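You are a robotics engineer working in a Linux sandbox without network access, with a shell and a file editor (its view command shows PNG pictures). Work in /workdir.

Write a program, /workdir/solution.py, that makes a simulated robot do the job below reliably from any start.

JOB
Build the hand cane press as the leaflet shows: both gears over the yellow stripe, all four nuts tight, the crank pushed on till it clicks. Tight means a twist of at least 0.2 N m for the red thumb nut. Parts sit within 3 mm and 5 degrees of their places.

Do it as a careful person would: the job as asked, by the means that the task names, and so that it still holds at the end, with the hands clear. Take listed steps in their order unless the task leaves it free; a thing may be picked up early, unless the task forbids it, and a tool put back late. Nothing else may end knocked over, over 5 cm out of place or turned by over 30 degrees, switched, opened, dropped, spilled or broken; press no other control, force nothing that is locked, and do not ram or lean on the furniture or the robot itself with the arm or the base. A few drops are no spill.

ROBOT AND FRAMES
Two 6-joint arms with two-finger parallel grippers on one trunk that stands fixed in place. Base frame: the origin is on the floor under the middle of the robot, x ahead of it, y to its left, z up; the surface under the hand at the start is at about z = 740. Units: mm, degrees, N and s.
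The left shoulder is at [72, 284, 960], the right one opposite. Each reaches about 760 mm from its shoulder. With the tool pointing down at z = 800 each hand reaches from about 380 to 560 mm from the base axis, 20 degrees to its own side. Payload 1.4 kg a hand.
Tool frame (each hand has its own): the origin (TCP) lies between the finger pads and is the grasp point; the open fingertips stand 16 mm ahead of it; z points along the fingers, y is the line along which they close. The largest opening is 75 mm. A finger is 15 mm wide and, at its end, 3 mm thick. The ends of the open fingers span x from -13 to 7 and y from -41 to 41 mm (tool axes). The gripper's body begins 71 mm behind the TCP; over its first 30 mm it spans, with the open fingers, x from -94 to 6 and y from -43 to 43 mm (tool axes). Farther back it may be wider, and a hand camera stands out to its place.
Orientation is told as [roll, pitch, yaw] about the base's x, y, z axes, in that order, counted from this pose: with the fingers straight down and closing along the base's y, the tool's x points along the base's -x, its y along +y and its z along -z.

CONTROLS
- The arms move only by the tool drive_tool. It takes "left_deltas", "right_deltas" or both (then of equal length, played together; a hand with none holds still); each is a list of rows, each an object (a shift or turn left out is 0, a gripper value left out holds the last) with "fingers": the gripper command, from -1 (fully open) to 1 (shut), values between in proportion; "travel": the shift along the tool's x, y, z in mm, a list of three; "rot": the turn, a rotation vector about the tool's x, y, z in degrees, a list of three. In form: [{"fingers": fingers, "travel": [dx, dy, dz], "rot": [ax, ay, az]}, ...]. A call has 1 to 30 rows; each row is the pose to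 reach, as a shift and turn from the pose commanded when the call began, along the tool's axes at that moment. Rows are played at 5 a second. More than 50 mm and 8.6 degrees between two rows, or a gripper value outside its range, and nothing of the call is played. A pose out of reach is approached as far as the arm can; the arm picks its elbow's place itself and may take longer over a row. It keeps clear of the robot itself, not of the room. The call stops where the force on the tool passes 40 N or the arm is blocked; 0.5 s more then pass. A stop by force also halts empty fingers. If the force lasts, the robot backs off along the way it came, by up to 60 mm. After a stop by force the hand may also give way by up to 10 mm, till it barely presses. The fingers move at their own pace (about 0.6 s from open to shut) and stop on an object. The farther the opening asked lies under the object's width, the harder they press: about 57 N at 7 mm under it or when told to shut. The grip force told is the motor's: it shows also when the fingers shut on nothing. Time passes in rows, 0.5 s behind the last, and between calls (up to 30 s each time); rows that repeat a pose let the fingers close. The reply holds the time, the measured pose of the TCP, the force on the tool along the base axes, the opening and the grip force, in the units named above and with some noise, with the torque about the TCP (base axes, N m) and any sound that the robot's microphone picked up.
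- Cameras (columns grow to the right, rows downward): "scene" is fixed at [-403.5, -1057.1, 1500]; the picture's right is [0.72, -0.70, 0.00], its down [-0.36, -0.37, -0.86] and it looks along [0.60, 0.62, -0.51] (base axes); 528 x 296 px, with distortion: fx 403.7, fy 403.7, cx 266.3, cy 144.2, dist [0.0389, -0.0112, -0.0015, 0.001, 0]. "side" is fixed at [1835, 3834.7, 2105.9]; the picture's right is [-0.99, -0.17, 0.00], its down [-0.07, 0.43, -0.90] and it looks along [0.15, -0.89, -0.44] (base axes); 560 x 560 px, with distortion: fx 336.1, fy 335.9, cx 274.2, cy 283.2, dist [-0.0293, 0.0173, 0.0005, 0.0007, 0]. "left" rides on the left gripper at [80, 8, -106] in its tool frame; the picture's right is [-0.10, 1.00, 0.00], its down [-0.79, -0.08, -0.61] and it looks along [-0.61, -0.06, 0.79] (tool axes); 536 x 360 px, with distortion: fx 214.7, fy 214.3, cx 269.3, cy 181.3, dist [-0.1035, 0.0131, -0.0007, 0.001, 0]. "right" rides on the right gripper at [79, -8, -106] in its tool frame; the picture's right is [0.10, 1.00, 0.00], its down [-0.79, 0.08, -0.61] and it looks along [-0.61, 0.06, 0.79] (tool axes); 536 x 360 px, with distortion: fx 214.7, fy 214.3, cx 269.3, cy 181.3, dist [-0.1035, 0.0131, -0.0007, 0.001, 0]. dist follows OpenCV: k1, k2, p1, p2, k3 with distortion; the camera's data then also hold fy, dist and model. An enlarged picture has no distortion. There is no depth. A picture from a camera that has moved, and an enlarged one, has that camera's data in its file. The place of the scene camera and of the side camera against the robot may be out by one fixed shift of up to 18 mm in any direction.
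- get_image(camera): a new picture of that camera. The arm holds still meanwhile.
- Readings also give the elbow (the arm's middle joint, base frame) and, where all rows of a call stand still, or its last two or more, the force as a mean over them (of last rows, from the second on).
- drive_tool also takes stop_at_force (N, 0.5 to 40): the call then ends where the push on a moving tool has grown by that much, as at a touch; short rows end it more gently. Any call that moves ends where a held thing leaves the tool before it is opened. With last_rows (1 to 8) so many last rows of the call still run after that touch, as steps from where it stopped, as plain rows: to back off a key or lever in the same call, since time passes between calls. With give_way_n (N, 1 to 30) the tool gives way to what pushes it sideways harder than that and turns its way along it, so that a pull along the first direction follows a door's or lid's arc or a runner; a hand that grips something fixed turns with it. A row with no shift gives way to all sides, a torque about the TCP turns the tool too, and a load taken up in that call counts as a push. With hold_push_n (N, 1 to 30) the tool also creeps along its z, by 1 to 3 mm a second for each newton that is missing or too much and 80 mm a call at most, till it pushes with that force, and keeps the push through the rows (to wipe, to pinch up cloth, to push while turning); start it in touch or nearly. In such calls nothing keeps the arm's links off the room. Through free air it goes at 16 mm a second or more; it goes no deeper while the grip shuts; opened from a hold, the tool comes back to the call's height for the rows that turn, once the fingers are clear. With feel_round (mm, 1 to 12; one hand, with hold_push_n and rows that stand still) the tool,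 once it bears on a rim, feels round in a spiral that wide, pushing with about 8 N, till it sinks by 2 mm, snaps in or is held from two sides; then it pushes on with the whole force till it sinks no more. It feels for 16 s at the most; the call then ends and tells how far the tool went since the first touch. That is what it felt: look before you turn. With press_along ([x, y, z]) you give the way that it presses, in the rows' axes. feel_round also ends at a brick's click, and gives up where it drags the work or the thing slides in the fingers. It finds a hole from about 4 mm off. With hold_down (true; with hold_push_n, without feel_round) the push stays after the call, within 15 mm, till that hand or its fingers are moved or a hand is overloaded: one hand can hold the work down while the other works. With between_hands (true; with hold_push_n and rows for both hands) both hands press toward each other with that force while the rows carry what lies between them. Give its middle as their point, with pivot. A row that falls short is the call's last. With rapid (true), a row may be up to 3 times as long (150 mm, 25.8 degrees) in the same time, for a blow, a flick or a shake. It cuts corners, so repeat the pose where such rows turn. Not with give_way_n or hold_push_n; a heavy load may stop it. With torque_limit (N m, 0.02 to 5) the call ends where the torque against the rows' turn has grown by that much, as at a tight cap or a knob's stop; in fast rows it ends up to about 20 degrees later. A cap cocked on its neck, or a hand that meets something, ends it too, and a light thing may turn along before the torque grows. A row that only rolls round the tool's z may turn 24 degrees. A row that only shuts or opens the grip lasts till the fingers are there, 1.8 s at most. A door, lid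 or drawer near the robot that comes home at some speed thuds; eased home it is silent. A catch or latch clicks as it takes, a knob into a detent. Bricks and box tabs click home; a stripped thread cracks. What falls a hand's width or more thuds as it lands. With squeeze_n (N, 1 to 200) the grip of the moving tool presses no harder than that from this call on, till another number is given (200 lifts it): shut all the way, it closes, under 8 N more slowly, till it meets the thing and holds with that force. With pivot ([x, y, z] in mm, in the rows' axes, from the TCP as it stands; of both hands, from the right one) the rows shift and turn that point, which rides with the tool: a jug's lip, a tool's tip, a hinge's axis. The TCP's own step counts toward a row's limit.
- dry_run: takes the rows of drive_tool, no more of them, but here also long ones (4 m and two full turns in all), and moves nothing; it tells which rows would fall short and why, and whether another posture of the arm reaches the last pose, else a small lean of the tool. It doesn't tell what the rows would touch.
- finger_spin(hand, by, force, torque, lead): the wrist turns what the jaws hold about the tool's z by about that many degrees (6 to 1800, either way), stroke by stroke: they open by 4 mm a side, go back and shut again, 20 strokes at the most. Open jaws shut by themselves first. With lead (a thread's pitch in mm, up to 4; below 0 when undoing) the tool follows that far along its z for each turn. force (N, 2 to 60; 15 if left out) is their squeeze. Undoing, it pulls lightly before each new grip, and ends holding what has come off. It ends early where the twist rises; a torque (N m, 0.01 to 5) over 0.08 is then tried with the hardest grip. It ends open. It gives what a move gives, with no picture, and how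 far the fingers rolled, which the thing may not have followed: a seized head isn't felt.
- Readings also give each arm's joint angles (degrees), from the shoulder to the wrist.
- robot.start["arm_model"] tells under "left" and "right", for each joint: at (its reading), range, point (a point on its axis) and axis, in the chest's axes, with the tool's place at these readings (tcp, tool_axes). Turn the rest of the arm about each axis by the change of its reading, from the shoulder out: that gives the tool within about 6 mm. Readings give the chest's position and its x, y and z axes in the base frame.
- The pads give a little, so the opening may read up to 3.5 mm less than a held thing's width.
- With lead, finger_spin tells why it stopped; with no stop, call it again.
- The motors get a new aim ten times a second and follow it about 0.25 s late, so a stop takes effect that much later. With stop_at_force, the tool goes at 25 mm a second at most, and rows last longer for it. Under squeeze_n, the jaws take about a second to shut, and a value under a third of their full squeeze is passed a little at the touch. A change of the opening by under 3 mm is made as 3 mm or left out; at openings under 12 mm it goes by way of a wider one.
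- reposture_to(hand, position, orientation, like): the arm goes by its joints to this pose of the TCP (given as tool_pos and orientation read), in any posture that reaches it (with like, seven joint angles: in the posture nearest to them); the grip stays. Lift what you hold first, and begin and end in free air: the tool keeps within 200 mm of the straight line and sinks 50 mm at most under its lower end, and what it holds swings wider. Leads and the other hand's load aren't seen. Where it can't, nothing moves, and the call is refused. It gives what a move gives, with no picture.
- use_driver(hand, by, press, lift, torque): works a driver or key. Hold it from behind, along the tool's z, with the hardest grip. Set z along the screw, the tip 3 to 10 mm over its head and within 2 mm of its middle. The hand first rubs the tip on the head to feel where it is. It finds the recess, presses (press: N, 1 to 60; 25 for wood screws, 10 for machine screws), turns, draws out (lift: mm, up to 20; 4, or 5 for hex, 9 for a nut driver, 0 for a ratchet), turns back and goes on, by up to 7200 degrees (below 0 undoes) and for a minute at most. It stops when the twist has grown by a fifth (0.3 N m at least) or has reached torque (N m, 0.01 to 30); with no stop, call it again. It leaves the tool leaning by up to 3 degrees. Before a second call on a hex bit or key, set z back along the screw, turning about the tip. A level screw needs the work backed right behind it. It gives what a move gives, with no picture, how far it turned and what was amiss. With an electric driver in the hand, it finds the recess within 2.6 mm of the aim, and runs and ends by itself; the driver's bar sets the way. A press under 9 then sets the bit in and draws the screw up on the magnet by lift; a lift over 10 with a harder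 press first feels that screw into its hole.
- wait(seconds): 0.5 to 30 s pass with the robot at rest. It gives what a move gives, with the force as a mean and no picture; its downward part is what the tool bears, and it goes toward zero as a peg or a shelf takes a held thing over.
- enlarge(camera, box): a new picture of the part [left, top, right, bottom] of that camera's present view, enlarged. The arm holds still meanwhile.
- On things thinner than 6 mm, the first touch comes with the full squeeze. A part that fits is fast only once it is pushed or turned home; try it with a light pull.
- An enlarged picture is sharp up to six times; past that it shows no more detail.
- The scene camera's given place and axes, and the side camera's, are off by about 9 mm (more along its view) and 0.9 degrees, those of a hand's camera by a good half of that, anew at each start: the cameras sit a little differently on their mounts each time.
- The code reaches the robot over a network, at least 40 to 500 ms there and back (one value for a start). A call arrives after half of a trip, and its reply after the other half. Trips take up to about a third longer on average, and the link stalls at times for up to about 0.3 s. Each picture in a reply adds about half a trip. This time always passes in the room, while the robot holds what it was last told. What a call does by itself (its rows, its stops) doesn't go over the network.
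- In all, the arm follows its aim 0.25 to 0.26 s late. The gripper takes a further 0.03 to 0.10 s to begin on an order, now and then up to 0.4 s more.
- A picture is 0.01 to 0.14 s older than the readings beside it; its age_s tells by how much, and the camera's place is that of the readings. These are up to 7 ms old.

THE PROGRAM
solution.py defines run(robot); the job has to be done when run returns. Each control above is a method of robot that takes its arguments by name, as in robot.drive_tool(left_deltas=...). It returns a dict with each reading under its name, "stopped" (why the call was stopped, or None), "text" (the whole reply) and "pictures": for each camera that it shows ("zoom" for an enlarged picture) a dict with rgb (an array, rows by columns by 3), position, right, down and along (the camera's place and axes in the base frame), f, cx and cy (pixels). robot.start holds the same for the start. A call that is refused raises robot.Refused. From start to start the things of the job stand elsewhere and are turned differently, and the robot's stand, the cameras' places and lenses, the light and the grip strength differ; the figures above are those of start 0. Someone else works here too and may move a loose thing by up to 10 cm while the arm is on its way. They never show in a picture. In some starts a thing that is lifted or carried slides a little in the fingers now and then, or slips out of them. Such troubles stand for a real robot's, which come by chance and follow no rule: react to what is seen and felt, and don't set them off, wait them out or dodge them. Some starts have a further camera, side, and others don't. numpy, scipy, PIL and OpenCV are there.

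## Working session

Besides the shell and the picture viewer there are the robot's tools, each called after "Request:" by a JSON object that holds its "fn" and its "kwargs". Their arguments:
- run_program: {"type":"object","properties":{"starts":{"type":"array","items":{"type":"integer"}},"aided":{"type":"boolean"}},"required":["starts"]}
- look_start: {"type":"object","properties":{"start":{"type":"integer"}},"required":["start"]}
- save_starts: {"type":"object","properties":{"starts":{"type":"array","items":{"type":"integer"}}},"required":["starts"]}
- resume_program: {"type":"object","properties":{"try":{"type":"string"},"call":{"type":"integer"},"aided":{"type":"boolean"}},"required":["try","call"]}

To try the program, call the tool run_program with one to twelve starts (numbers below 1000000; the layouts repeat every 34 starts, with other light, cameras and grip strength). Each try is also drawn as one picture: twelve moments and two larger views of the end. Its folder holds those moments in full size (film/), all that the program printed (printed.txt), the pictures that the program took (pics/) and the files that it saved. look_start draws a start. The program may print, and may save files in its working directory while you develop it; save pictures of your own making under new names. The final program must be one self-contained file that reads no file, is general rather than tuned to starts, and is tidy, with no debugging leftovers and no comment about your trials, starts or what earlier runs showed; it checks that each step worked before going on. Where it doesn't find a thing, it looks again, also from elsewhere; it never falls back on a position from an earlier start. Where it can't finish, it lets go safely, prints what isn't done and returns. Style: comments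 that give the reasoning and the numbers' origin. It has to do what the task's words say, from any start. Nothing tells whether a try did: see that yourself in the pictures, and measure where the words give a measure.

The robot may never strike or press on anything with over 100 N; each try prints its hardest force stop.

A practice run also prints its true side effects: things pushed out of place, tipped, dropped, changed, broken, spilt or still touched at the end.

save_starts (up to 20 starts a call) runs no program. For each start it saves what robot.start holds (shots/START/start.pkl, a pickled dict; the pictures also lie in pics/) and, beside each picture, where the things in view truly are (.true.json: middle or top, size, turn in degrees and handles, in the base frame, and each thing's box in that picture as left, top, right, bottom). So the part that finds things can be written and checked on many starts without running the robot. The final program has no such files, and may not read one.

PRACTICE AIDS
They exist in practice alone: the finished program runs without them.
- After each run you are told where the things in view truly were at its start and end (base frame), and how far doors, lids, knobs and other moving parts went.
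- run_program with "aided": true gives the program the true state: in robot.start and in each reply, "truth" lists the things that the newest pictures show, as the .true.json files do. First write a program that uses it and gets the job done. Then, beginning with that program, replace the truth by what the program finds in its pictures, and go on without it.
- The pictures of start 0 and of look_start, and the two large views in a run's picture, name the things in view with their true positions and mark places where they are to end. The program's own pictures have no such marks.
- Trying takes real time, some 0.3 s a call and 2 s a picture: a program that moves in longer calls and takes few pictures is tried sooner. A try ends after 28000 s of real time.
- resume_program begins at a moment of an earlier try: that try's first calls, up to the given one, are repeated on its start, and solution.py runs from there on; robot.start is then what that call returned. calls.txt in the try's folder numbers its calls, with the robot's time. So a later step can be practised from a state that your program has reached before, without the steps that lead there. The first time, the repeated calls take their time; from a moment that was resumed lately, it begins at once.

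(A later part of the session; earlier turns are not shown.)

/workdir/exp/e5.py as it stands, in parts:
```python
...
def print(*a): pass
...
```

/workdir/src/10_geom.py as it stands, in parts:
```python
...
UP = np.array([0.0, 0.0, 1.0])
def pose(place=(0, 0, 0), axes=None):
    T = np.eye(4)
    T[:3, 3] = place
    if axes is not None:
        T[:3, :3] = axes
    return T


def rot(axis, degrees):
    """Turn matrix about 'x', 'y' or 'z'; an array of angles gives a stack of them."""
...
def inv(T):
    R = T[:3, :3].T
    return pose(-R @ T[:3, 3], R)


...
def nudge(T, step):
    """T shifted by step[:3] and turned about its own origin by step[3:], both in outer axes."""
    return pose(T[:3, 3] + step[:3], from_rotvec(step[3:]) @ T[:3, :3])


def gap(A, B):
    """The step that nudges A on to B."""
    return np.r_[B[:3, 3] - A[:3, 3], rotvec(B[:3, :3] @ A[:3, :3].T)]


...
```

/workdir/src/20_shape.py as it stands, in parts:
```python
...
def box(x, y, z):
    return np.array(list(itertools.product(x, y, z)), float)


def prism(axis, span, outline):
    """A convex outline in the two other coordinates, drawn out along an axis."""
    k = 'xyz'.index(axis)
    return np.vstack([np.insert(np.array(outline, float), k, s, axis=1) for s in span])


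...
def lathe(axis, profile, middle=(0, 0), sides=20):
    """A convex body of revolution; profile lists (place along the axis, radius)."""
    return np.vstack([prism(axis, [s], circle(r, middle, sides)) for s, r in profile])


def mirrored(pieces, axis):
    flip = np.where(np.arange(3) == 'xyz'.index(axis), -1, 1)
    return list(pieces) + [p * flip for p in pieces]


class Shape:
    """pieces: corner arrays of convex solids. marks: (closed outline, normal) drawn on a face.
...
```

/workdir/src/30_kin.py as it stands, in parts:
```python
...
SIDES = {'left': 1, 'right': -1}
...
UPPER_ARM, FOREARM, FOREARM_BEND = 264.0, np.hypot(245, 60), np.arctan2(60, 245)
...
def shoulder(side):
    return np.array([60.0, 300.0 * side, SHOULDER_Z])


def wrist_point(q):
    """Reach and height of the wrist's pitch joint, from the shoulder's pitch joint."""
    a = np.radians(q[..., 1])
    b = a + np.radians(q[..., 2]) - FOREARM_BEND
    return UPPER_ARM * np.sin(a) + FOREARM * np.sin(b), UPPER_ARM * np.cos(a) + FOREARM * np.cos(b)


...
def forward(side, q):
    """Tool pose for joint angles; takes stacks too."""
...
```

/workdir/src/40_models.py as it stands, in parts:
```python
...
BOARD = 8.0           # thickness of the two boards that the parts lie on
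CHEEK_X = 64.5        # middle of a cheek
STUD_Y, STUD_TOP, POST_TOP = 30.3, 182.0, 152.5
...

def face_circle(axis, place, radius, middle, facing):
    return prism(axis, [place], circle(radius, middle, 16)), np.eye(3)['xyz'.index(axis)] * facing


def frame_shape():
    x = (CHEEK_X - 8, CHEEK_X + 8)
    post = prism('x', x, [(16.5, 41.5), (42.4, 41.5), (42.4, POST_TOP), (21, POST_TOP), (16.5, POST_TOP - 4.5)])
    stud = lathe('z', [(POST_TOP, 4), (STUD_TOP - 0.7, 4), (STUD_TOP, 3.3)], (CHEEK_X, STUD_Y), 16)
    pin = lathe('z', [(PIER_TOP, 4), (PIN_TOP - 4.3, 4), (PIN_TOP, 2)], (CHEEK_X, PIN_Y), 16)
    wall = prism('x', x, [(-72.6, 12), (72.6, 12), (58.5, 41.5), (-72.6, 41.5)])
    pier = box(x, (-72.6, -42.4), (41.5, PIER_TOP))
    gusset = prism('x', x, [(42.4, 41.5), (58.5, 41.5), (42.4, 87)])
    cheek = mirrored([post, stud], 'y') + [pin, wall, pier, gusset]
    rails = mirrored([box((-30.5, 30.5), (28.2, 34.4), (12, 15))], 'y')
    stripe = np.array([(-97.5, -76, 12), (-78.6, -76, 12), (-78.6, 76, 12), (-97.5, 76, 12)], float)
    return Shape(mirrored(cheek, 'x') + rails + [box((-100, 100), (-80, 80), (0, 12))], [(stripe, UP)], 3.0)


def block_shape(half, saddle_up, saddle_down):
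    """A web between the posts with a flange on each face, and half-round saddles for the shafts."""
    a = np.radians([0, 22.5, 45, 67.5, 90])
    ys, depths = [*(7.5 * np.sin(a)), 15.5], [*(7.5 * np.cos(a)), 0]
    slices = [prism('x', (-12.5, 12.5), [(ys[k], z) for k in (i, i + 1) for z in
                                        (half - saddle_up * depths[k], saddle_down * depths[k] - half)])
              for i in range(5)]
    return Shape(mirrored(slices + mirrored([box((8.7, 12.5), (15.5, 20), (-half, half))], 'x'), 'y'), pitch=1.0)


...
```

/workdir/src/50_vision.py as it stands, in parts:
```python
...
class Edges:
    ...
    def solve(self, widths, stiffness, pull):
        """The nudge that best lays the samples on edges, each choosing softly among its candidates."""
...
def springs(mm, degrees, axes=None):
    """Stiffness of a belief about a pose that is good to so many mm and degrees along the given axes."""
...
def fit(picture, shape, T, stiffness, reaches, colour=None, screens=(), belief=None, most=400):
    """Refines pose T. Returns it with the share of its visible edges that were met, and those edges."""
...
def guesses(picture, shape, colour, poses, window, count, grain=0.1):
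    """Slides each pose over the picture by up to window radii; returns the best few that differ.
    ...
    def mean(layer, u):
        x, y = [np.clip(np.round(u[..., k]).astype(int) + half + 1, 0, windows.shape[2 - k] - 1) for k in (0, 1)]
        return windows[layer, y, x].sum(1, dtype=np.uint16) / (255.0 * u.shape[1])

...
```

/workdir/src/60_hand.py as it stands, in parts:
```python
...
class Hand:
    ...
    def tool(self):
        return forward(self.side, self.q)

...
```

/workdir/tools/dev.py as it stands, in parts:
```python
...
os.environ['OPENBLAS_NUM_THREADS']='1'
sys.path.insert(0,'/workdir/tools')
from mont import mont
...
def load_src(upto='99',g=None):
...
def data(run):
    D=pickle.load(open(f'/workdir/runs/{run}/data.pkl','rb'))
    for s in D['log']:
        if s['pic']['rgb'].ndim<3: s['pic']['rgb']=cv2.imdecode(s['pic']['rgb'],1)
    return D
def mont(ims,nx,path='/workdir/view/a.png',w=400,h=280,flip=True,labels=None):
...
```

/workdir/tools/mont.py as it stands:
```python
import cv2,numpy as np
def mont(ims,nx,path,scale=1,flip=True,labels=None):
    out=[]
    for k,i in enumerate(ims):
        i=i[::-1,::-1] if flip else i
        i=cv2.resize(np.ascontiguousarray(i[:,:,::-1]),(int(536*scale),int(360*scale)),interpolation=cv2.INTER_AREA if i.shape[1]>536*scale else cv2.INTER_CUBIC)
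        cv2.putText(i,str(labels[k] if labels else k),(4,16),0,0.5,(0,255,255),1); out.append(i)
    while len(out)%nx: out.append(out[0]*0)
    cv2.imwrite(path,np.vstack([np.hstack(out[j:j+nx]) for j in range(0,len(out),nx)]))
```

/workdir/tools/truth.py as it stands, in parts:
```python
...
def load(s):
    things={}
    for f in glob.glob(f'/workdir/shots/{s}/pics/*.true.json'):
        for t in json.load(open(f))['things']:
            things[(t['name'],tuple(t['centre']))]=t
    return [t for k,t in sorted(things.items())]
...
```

View /workdir/view/a.png

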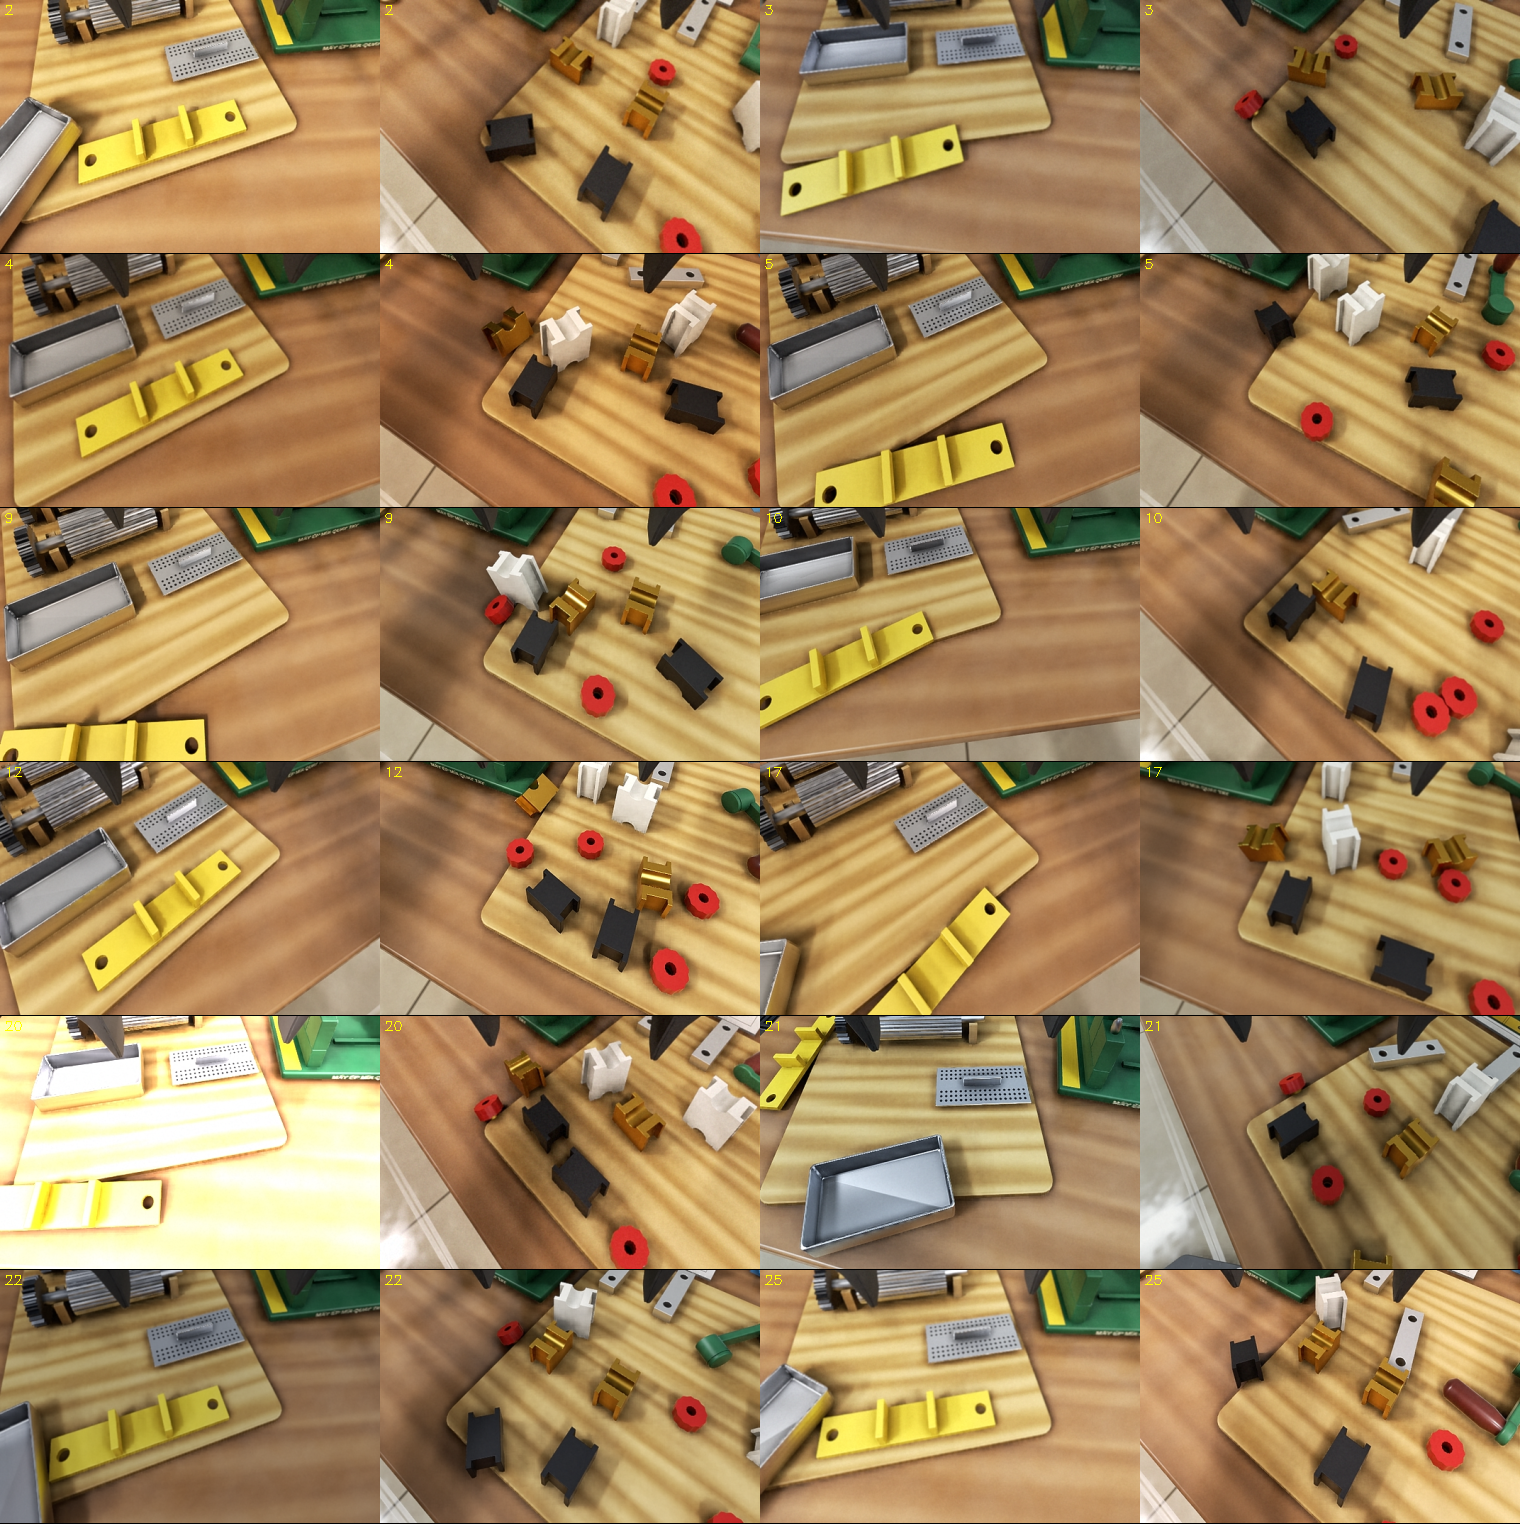

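```bash
cd /workdir; python3 - <<'E'
import sys; sys.path.insert(0,'/workdir/tools')
from dev import *
for s in (2,3,4,5,9,10,12,17,20,21,22,25):
    L=data(f'014_start{s}')['log']
    print(s,[(x['h'][0],int(np.median(x['pic']['rgb'][...,1]))) for x in L if x['tag']=='wide'].__repr__().replace("'",'').replace(', ',' ').replace('(','').replace(')',''), 'clip',[ (i,x['tag'],round(float((x['pic']['rgb'][...,0]>250).mean()),2)) for i,x in enumerate(L) if (x['pic']['rgb'][...,0]>250).mean()>.15][:30])
L=data('014_start20')['log']; S=[x for x in L if x['h']=='left']
mont([x['pic']['rgb'] for x in S][:30],6,w=250,h=167,labels=[x['tag'] for x in S])
E
```

```text
2 [l 151 r 151 l 153 l 132 l 161 l 149 l 138 r 141 r 149 r 133 r 153 r 125] clip [(12, 'frame', 0.17)]
3 [l 132 r 139 l 140 l 123 l 125 l 109 l 123 r 127 r 134 r 145 r 135 r 118] clip []
4 [l 107 r 118 l 117 l 112 l 114 l 96 l 99 r 112 r 120 r 118 r 117 r 102] clip []
5 [l 120 r 133 l 124 l 113 l 102 l 95 l 89 r 128 r 129 r 125 r 134 r 105] clip []
9 [l 136 r 145 l 142 l 136 l 132 l 116 l 116 r 142 r 148 r 147 r 155 r 126] clip []
10 [l 120 r 157 l 127 l 125 l 122 l 114 l 117 r 121 r 128 r 143 r 150 r 127] clip []
12 [l 148 r 144 l 124 l 139 l 140 l 109 l 111 r 131 r 136 r 137 r 159 r 143] clip [(8, 'frame', 0.16)]
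17 [l 128 r 150 l 136 l 136 l 109 l 112 l 118 r 122 r 125 r 134 r 162 r 119] clip []
20 [l 254 r 147 l 254 l 249 l 253 l 240 l 253 r 113 r 124 r 147 r 147 r 137] clip [(0, 'fing', 0.39), (1, 'wide', 0.65), (2, 'frame', 0.52), (11, 'frame', 0.57), (12, 'frame', 0.66), (13, 'frame', 0.62), (14, 'frame', 0.66), (15, 'frame', 0.62), (16, 'wide', 0.66), (17, 'survey', 0.83), (18, 'frame2', 0.38), (19, 'wide', 0.61), (20, 'survey', 0.85), (21, 'part', 0.76), (22, 'part', 0.66), (23, 'part', 0.96), (24, 'frame2', 0.47), (25, 'wide', 0.59), (26, 'survey', 0.88), (27, 'part', 0.73), (28, 'part', 0.93), (29, 'wide', 0.53), (30, 'survey', 0.64), (31, 'part', 0.71), (32, 'part', 0.64), (33, 'wide', 0.57), (34, 'survey', 0.55), (35, 'part', 0.66), (36, 'part', 0.6), (37, 'part', 0.7)]
21 [l 142 r 153 l 147 l 132 l 135 l 112 l 124 r 118 r 116 r 149 r 145 r 130] clip []
22 [l 110 r 146 l 117 l 104 l 120 l 95 l 107 r 129 r 132 r 124 r 160 r 128] clip []
25 [l 168 r 180 l 161 l 144 l 137 l 135 l 148 r 169 r 161 r 160 r 166 r 153] clip [(8, 'frame', 0.26), (9, 'frame', 0.23), (10, 'frame', 0.18), (39, 'wide', 0.15), (58, 'part', 0.15), (71, 'part', 0.15), (72, 'part', 0.15)]
```

View /workdir/view/a.png

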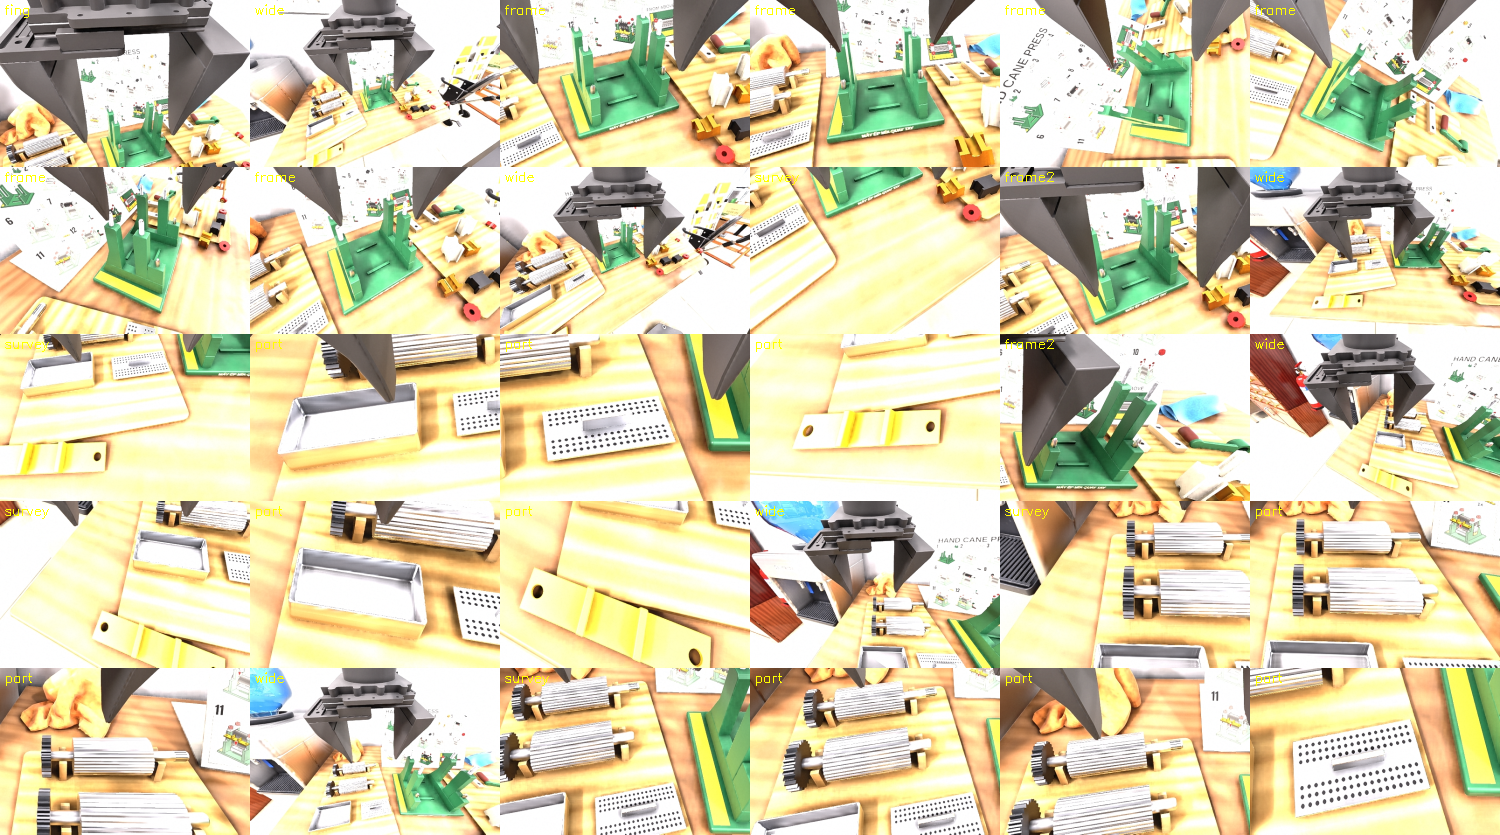

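```bash
cd /workdir; python3 - <<'E'
import sys; sys.path.insert(0,'/workdir/tools')
from dev import *
ims=[];lab=[]
for s in range(34):
    d=pickle.load(open(f'shots/{s}/start.pkl','rb'))
    for h in ('left','right'):
        im=d['pictures'][h]['rgb']; ims.append(im); lab.append(f'{s}{h[0]} {int(np.median(im[230:300,230:300]))}')
mont(ims,10,w=156,h=105,labels=lab)
E
```

```text
(no output)
```

View /workdir/view/a.png

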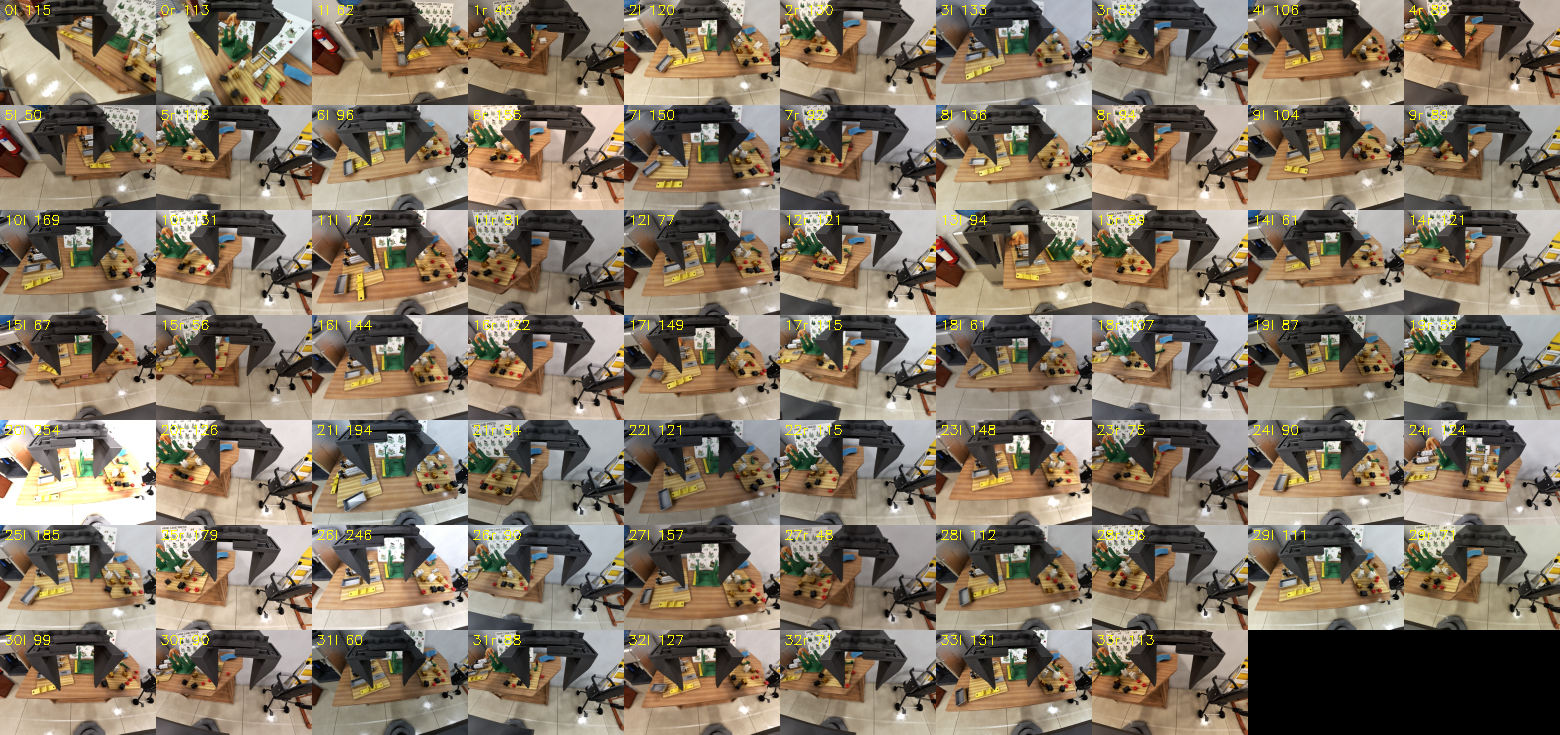

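```bash
cd /workdir; cat >> tools/dev.py <<'E'
def shapefit(g,build,P,free,views,iters=3,reaches=(4,3),prior=2.0,pitch=2.0,plain=None,colour=None,minsc=0.45,most=600):
    # views: [pic,T,stiffness,belief,screens]
    for it in range(iters):
        S=g['Shape'](*build(P),pitch=pitch)
        if plain: S.plain=plain(S.points)
        dC=[]
        for n in free:
            pc,mk=build({**P,n:P[n]+1e-3}); dC.append((np.vstack(list(pc)+[m for m,_ in mk])-S.corners)/1e-3)
        dC=np.array(dC); A=np.eye(len(free))/prior**2; b=np.zeros(len(free)); sc=[]
        for v in views:
            T,s,e=g['fit'](v[0],S,v[1],v[2],reaches,colour,v[4],v[3],most); sc.append(s)
            if s<minsc: continue
            step=g['gap'](v[1]*0+T,T); v[1]=T
            e=g['Edges'](v[0],S,T,reaches[-1],colour,v[4],most); pull=g['gap'](T,v[3]); e.solve([1.3,1.0],v[2],pull); k=e.index
            dX=(dC[:,S.ends[k,0]]*(1-S.part[k])+dC[:,S.ends[k,1]]*S.part[k])@T[:3,:3].T
            Jp=(dX*e.J[:,:3]).sum(2).T; w=e.trust; Hi=np.linalg.inv(e.information+v[2]); B=(Jp.T*w)@e.J
            A+=(Jp.T*w)@Jp-B@Hi@B.T; b+=(Jp.T*w)@e.aim-B@Hi@((e.J.T*w)@e.aim+v[2]@pull)
        d=np.linalg.solve(A,b)
        for n,x in zip(free,d): P[n]=P[n]+1.3*x
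    sd=np.sqrt(np.diag(np.linalg.inv(A)))
    print(' '.join(f'{n}={P[n]:.2f}' for n,s in zip(free,sd)),'| score',np.mean(sc).round(3),len(sc))
    return S
RUNS=sorted(r.split('/')[-2] for r in glob.glob('/workdir/runs/01[3-6]_*/data.pkl'))
def truth_of(run):
    from truth import load
    return load(int(run.split('start')[1])%34)
def picture(g,D,s):
    H=D['hands'][s['h']]; tool=g['forward'](g['SIDES'][s['h']],s['q']+H['offsets']); half=s['opening']/2
    p=g['Picture'](s['pic'],tool@H['mount'],[(g['FINGER_SHAPES'][0],tool@g['shift'](y=half),1.),(g['FINGER_SHAPES'][1],tool@g['shift'](y=-half),1.),(g['BODY_SHAPE'],tool,3.)])
    return p
E
cat > /tmp/t2.py <<'E'
import sys; sys.path.insert(0,'/workdir/tools')
from dev import *
g=load_src('60',globals()); exec(open('/workdir/tools/fr.py').read())
P=pickle.load(open('/tmp/frfit2.pkl','rb'))[0]
views=[]
for run in RUNS:
    if 'start20' in run: continue
    D=data(run)
    for s in [s for s in D['log'] if 'C' in s][2::2]:
        p=picture(g,D,s); p.gx=p.gx; T=p.camera@s['C']; views.append([p,T,springs(30,6),T,()])
plain=lambda X:(X[:,2]<153.5)&~((X[:,2]>86)&(X[:,1]<-50))&(X[:,0]>-75)
P['cx']=64
for k in P:
    if k!='cx': P[k]*=64/65
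free=[k for k in P if k not in('cx','b0')]; P['b0']=0
shapefit(g,frame_pieces,P,free,views,4,plain=plain,colour='green',pitch=2.5)
shapefit(g,frame_pieces,P,free,views,3,plain=plain,colour='green',pitch=2.5)
pickle.dump(P,open('/tmp/frfit3.pkl','wb'))
E
time python3 /tmp/t2.py
```

```text
bh=12.15 ct=7.67 wy0=-71.86 wy1=72.37 wz=41.27 py0=16.26 py1=41.73 pz=150.68 ch=4.01 pierz=84.57 piny=-59.17 pinz=101.35 pinr=3.69 gz=86.68 gy=57.84 sy=29.99 sr=3.59 rx=30.38 ry0=28.20 ry1=34.04 rz=14.49 yx0=-96.21 yx1=-77.61 yy=75.09 bx=99.30 by=77.45 sz=178.75 sc=1.43 sc2=0.11 pc=3.89 pc2=1.75 | score 0.71 65
bh=12.13 ct=7.67 wy0=-71.87 wy1=72.38 wz=41.22 py0=16.27 py1=41.74 pz=150.68 ch=4.01 pierz=84.57 piny=-59.19 pinz=101.38 pinr=3.68 gz=86.61 gy=57.82 sy=29.98 sr=3.46 rx=30.38 ry0=28.22 ry1=34.04 rz=14.46 yx0=-96.20 yx1=-77.60 yy=75.09 bx=99.31 by=77.44 sz=178.56 sc=1.24 sc2=-0.23 pc=3.87 pc2=1.75 | score 0.711 65
real	0m12.008s
user	0m11.514s
sys	0m0.456s
```

```bash
cd /workdir; python3 - <<'E'
s=open('src/40_models.py').read()
a=s.index("CHEEK_X = 64.5"); b=s.index("def face_circle")
s=s[:a]+'''CHEEK_X = 64.0        # middle of a cheek
STUD_Y, STUD_TOP, POST_TOP = 30.0, 179.0, 150.7
PIN_Y, PIN_TOP, PIER_TOP = -59.2, 101.4, 84.6


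'''+s[b:]
a=s.index("def frame_shape"); b=s.index("def block_shape")
s=s[:a]+'''def frame_shape():
    x = (CHEEK_X - 7.7, CHEEK_X + 7.7)
    post = prism('x', x, [(16.3, 41.2), (41.7, 41.2), (41.7, POST_TOP), (20.3, POST_TOP), (16.3, POST_TOP - 4)])
    stud = lathe('z', [(POST_TOP, 3.7), (STUD_TOP - 0.7, 3.7), (STUD_TOP, 3.2)], (CHEEK_X, STUD_Y), 16)
    pin = lathe('z', [(PIER_TOP, 3.7), (PIN_TOP - 3.9, 3.7), (PIN_TOP, 2)], (CHEEK_X, PIN_Y), 16)
    wall = prism('x', x, [(-71.9, 12.1), (72.4, 12.1), (57.8, 41.2), (-71.9, 41.2)])
    pier = box(x, (-71.9, -41.7), (41.2, PIER_TOP))
    gusset = prism('x', x, [(41.7, 41.2), (57.8, 41.2), (41.7, 86.6)])
    cheek = mirrored([post, stud], 'y') + [pin, wall, pier, gusset]
    rails = mirrored([box((-30.4, 30.4), (28.2, 34), (12.1, 14.5))], 'y')
    stripe = np.array([(-96.2, -75, 12.1), (-77.6, -75, 12.1), (-77.6, 75, 12.1), (-96.2, 75, 12.1)])
    shape = Shape(mirrored(cheek, 'x') + rails + [box((-99.3, 99.3), (-77.5, 77.5), (0, 12.1))], [(stripe, UP)], 3.0)
    x, y, z = shape.points.T
    shape.plain = (z < np.where(y < -50, PIER_TOP, POST_TOP) + 0.1) & (x > -75)      # not steel, not the stripe
    return shape


'''+s[b:]
open('src/40_models.py','w').write(s)
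E
cat > /tmp/t3.py <<'E'
import sys; sys.path.insert(0,'/workdir/tools')
from dev import *
g=load_src('60',globals())
FR=frame_shape(); out={}
for run in RUNS:
    D=data(run); obs=[]
    t=[t for t in truth_of(run) if 'frame' in t['name']][0]
    for s in D['log']:
        if s['tag'] not in('frame','frame2'): continue
        p=picture(g,D,s)
        if 'C' in s: T=p.camera@s['C']
        else: T=guesses(p,FR,'green',D['F'][None],0.3,1,0.04)[0]
        T,sc,e=fit(p,FR,T,springs(30,6),(16,10,6,4,3) if 'C' not in s else (6,4,3),'green',most=600)
        if sc>0.55 and e.share>0.55: obs.append((s['h'],s['q'],inv(p.camera)@T,e.information,s['tag']))
    out[run]=dict(obs=obs,hands=D['hands'],F=pose((*t['centre'][:2],740),rot('z',t['yaw'])))
    print(run,len(obs),[gap(H['told'],H['mount']) for H in D['hands'].values()])
pickle.dump(out,open('/tmp/obs.pkl','wb'))
E
time python3 /tmp/t3.py
```

```text
013_start0 14 [array([-0.3 , -2.  ,  6.01, -0.35, -0.06,  0.02]), array([ 3.22,  2.17, 10.02, -0.63, -0.85,  0.35])]
013_start1 14 [array([ 3.43, -2.63,  3.3 , -0.25, -0.51, -0.31]), array([ 2.05, -0.12, -6.22, -0.55,  0.11,  0.24])]
014_start10 17 [array([ 1.62,  0.08,  6.03,  0.5 , -0.55,  0.04]), array([-1.63,  1.81,  3.38, -0.26, -0.08,  0.27])]
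014_start12 17 [array([ 3.  , -2.13, -3.67, -0.22,  0.11, -0.22]), array([10.29, -2.19,  2.32, -0.1 , -0.23,  0.05])]
014_start17 17 [array([ 3.77, -6.38,  9.56, -0.11, -0.49, -0.32]), array([ 2.01,  1.06,  4.46, -0.22, -0.45, -0.15])]
014_start2 17 [array([10.17,  2.54, -2.96, -0.23, -0.4 , -0.07]), array([-0.01,  3.43, 10.18,  0.16, -0.33, -0.04])]
014_start20 17 [array([-1.8 , -0.33,  3.14, -0.1 , -0.68, -0.01]), array([ 1.63,  4.46, -0.72, -0.15,  0.15, -0.12])]
014_start21 18 [array([-1.24, -0.92,  9.98,  0.26, -0.55, -0.45]), array([ 4.34, -1.29, -4.13, -0.35, -0.17,  0.09])]
014_start22 17 [array([-1.61,  2.11,  5.75,  0.25, -0.42, -0.59]), array([ 6.19, -0.61, -0.43, -0.19, -0.23, -0.2 ])]
014_start25 18 [array([ 4.56, -7.7 , -0.58,  0.02, -0.05, -0.12]), array([ 0.81, -3.12,  4.66, -0.07, -0.27, -0.25])]
014_start3 16 [array([ 8.71,  1.49, -2.1 , -0.09, -0.33, -0.43]), array([ 2.68, -1.05, -0.58, -0.52, -0.19,  0.27])]
014_start4 16 [array([-2.97,  2.83,  4.08,  0.17, -0.5 , -0.27]), array([-1.98,  0.44,  6.44, -0.5 , -0.25,  0.36])]
014_start5 17 [array([ 3.56,  2.19, -1.26,  0.11, -0.49, -0.25]), array([ 8.01,  0.25,  1.93,  0.18, -0.14, -0.16])]
014_start9 17 [array([11.84,  0.7 ,  1.95,  0.05, -0.39, -0.28]), array([ 2.54,  2.04,  1.26, -0.05, -0.21, -0.31])]
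real	0m11.656s
user	0m11.300s
sys	0m0.210s
```

```bash
cd /workdir; cat > /tmp/t4.py <<'E'
import sys; sys.path.insert(0,'/workdir/tools')
from dev import *
g=load_src('60',globals())
from scipy.optimize import least_squares
from scipy.sparse import lil_matrix
O=pickle.load(open('/tmp/obs.pkl','rb'))
runs=list(O)
def levers(side,q):
    T=forward(side,q); R=T[:,:3,:3]; c=T[:,:3,3]-110*R[:,:,2]-35*R[:,:,0]-shoulder(side)
    c=np.einsum('nij,nj->ni',rot('z',-q[:,0]),c)
    re=UPPER_ARM*np.sin(np.radians(q[:,1])); rw=wrist_point(q)[0]; ph=np.radians(q[:,1]+q[:,2]+q[:,3]-90)
    r=c[:,0]-20
    return re,rw,r,-c[:,1]*np.cos(ph),c[:,1]*np.sin(ph)
def sag(side,q,k):
    re,rw,r,l4,l5=levers(side,q); e=np.zeros_like(q)
    e[:,1]=k[0]*(re+rw+r)/1000; e[:,2]=k[1]*((rw-re)+(r-re))/600; e[:,3]=k[2]*(r-rw)/150; e[:,4]=k[3]*l4/100
    return e
def vgap(F,T): return np.c_[T[:,:3,3]-F[:3,3],Rotation.from_matrix(T[:,:3,:3]@F[:3,:3].T).as_rotvec(degrees=True)]
A={}
for r in runs:
    for h in SIDES:
        o=[x for x in O[r]['obs'] if x[0]==h]; A[r,h]=(np.array([x[1] for x in o]),np.array([x[2] for x in o]))
def model(gl,r,p,use):
    k=gl[:4]*use[0]; z0=gl[4]*use[1]; sc=1+gl[5]/100*use[2]; tcp=gl[6:9]*use[3]; out=[]
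    F=nudge(O[r]['F'],np.r_[p[0],p[1],z0,0,0,p[2]]); pri=[p[:3]/.3]
    for i,h in enumerate(SIDES):
        q,C=A[r,h]; x=p[3+21*i:24+21*i]; C=C.copy(); C[:,:3,3]*=sc
        T=forward(SIDES[h],q+x[:6]+sag(SIDES[h],q,k*(1+x[12]*use[4]))+(q-q.mean(0))*x[13:19]/50*use[5])@pose(tcp)@nudge(np.eye(4),x[6:12])@O[r]['hands'][h]['mount']@C
        out.append(vgap(F,T)); pri+=[x[:6]/1.5,x[6:9]/.8,x[9:12]/.4,x[12:13]/.3,x[13:]/.5]
    return np.vstack(out),np.concatenate(pri)
N=45
for use in ([0,0,0,0,0,0],[1,1,0,0,0,0],[1,1,1,1,0,0],[1,1,1,1,1,0],[1,1,1,1,1,1]):
    def res(p):
        o=[p[:9]/10]
        for i,r in enumerate(runs):
            a,b=model(p[:9],r,p[9+N*i:9+N*i+N],use); o+=[(a/(1.2,1.2,1.2,.22,.22,.22)).ravel(),b]
        return np.concatenate(o)
    p=np.zeros(9+N*len(runs)); n=len(res(p)); S=np.zeros((n,len(p)),bool); S[:,:9]=1; at=9
    for i,r in enumerate(runs):
        a,b=model(p[:9],r,p[9:9+N],use); S[at:at+a.size+len(b),9+N*i:9+N*i+N]=1; at+=a.size+len(b)
    from scipy.optimize._numdiff import approx_derivative,group_columns
    grp=group_columns(S)
    for it in range(4):
        J=approx_derivative(res,p,method='2-point',abs_step=1e-4,sparsity=(S,grp)).toarray(); r0=res(p); w=1/np.sqrt(1+(r0/2.5)**2)
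        p=p-np.linalg.solve((J.T*w)@J,(J.T*w)@r0)
    R=np.vstack([model(p[:9],r,p[9+N*i:9+N*i+N],use)[0] for i,r in enumerate(runs)])
    X=p[9:].reshape(-1,N)[:,3:].reshape(-1,21)
    print(use,'cost',round((res(p)**2).sum()),'glob',p[:9],'rms',R.std(0)); print('   off mean',X[:,:6].mean(0),'sd',X[:,:6].std(0),'mount',X[:,6:12].mean(0),X[:,6:12].std(0),'gain',X[:,12:19].mean(0),X[:,12:19].std(0))
E
time python3 /tmp/t4.py
```

```text
[0, 0, 0, 0, 0, 0] cost 2200 glob [0. 0. 0. 0. 0. 0. 0. 0. 0.] rms [1.3  1.75 1.67 0.21 0.19 0.18]
   off mean [ 0.21  0.31  0.    0.15  0.33 -0.52] sd [0.59 1.03 1.21 1.81 1.17 1.8 ] mount [-0.18  0.14 -1.03  0.03  0.09 -0.06] [0.93 0.38 1.26 0.24 0.3  0.14] gain [0. 0. 0. 0. 0. 0. 0.] [0. 0. 0. 0. 0. 0. 0.]
[1, 1, 0, 0, 0, 0] cost 1845 glob [ 0.51  0.48  0.78 -0.63 -0.17  0.    0.    0.    0.  ] rms [1.12 1.74 1.44 0.19 0.16 0.17]
   off mean [ 0.22 -0.39 -0.2  -0.13  0.36 -0.52] sd [0.58 1.02 1.16 1.75 1.17 1.8 ] mount [-0.37  0.15 -0.27  0.01  0.21 -0.06] [0.95 0.41 1.17 0.22 0.31 0.15] gain [0. 0. 0. 0. 0. 0. 0.] [0. 0. 0. 0. 0. 0. 0.]
[1, 1, 1, 1, 0, 0] cost 1792 glob [ 0.5   0.4   0.53  0.1   2.14  0.1  -0.81  0.37 -2.86] rms [1.08 1.7  1.42 0.2  0.16 0.17]
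   off mean [ 0.2  -0.31 -0.27 -0.02  0.35 -0.54] sd [0.57 1.03 1.18 1.77 1.17 1.8 ] mount [-0.01  0.    0.02  0.02  0.23 -0.03] [0.96 0.39 1.15 0.23 0.3  0.14] gain [0. 0. 0. 0. 0. 0. 0.] [0. 0. 0. 0. 0. 0. 0.]
[1, 1, 1, 1, 1, 0] cost 1730 glob [ 0.61  0.48  0.53 -0.27  1.82  0.13 -0.81  0.34 -2.36] rms [1.05 1.72 1.28 0.19 0.16 0.17]
   off mean [ 0.21 -0.46 -0.24  0.    0.36 -0.54] sd [0.57 1.19 1.14 1.81 1.17 1.8 ] mount [-0.01  0.    0.02  0.02  0.24 -0.03] [0.88 0.39 1.01 0.24 0.28 0.14] gain [-0.06  0.    0.    0.    0.    0.    0.  ] [0.27 0.   0.   0.   0.   0.   0.  ]
[1, 1, 1, 1, 1, 1] cost 1191 glob [ 0.59  0.19  0.56  0.36  2.21  0.28 -0.41  0.36 -3.02] rms [0.83 1.07 0.99 0.17 0.17 0.17]
   off mean [ 0.19 -0.4  -0.21  0.13  0.34 -0.57] sd [0.55 1.39 1.51 1.83 1.18 1.75] mount [ 0.    0.   -0.    0.02  0.21 -0.03] [0.58 0.38 0.3  0.2  0.23 0.14] gain [-0.    0.03 -0.03  0.07  0.04 -0.06 -0.16] [0.05 0.34 0.4  0.16 0.17 0.21 0.09]
real	0m9.319s
user	0m9.246s
sys	0m0.052s
```

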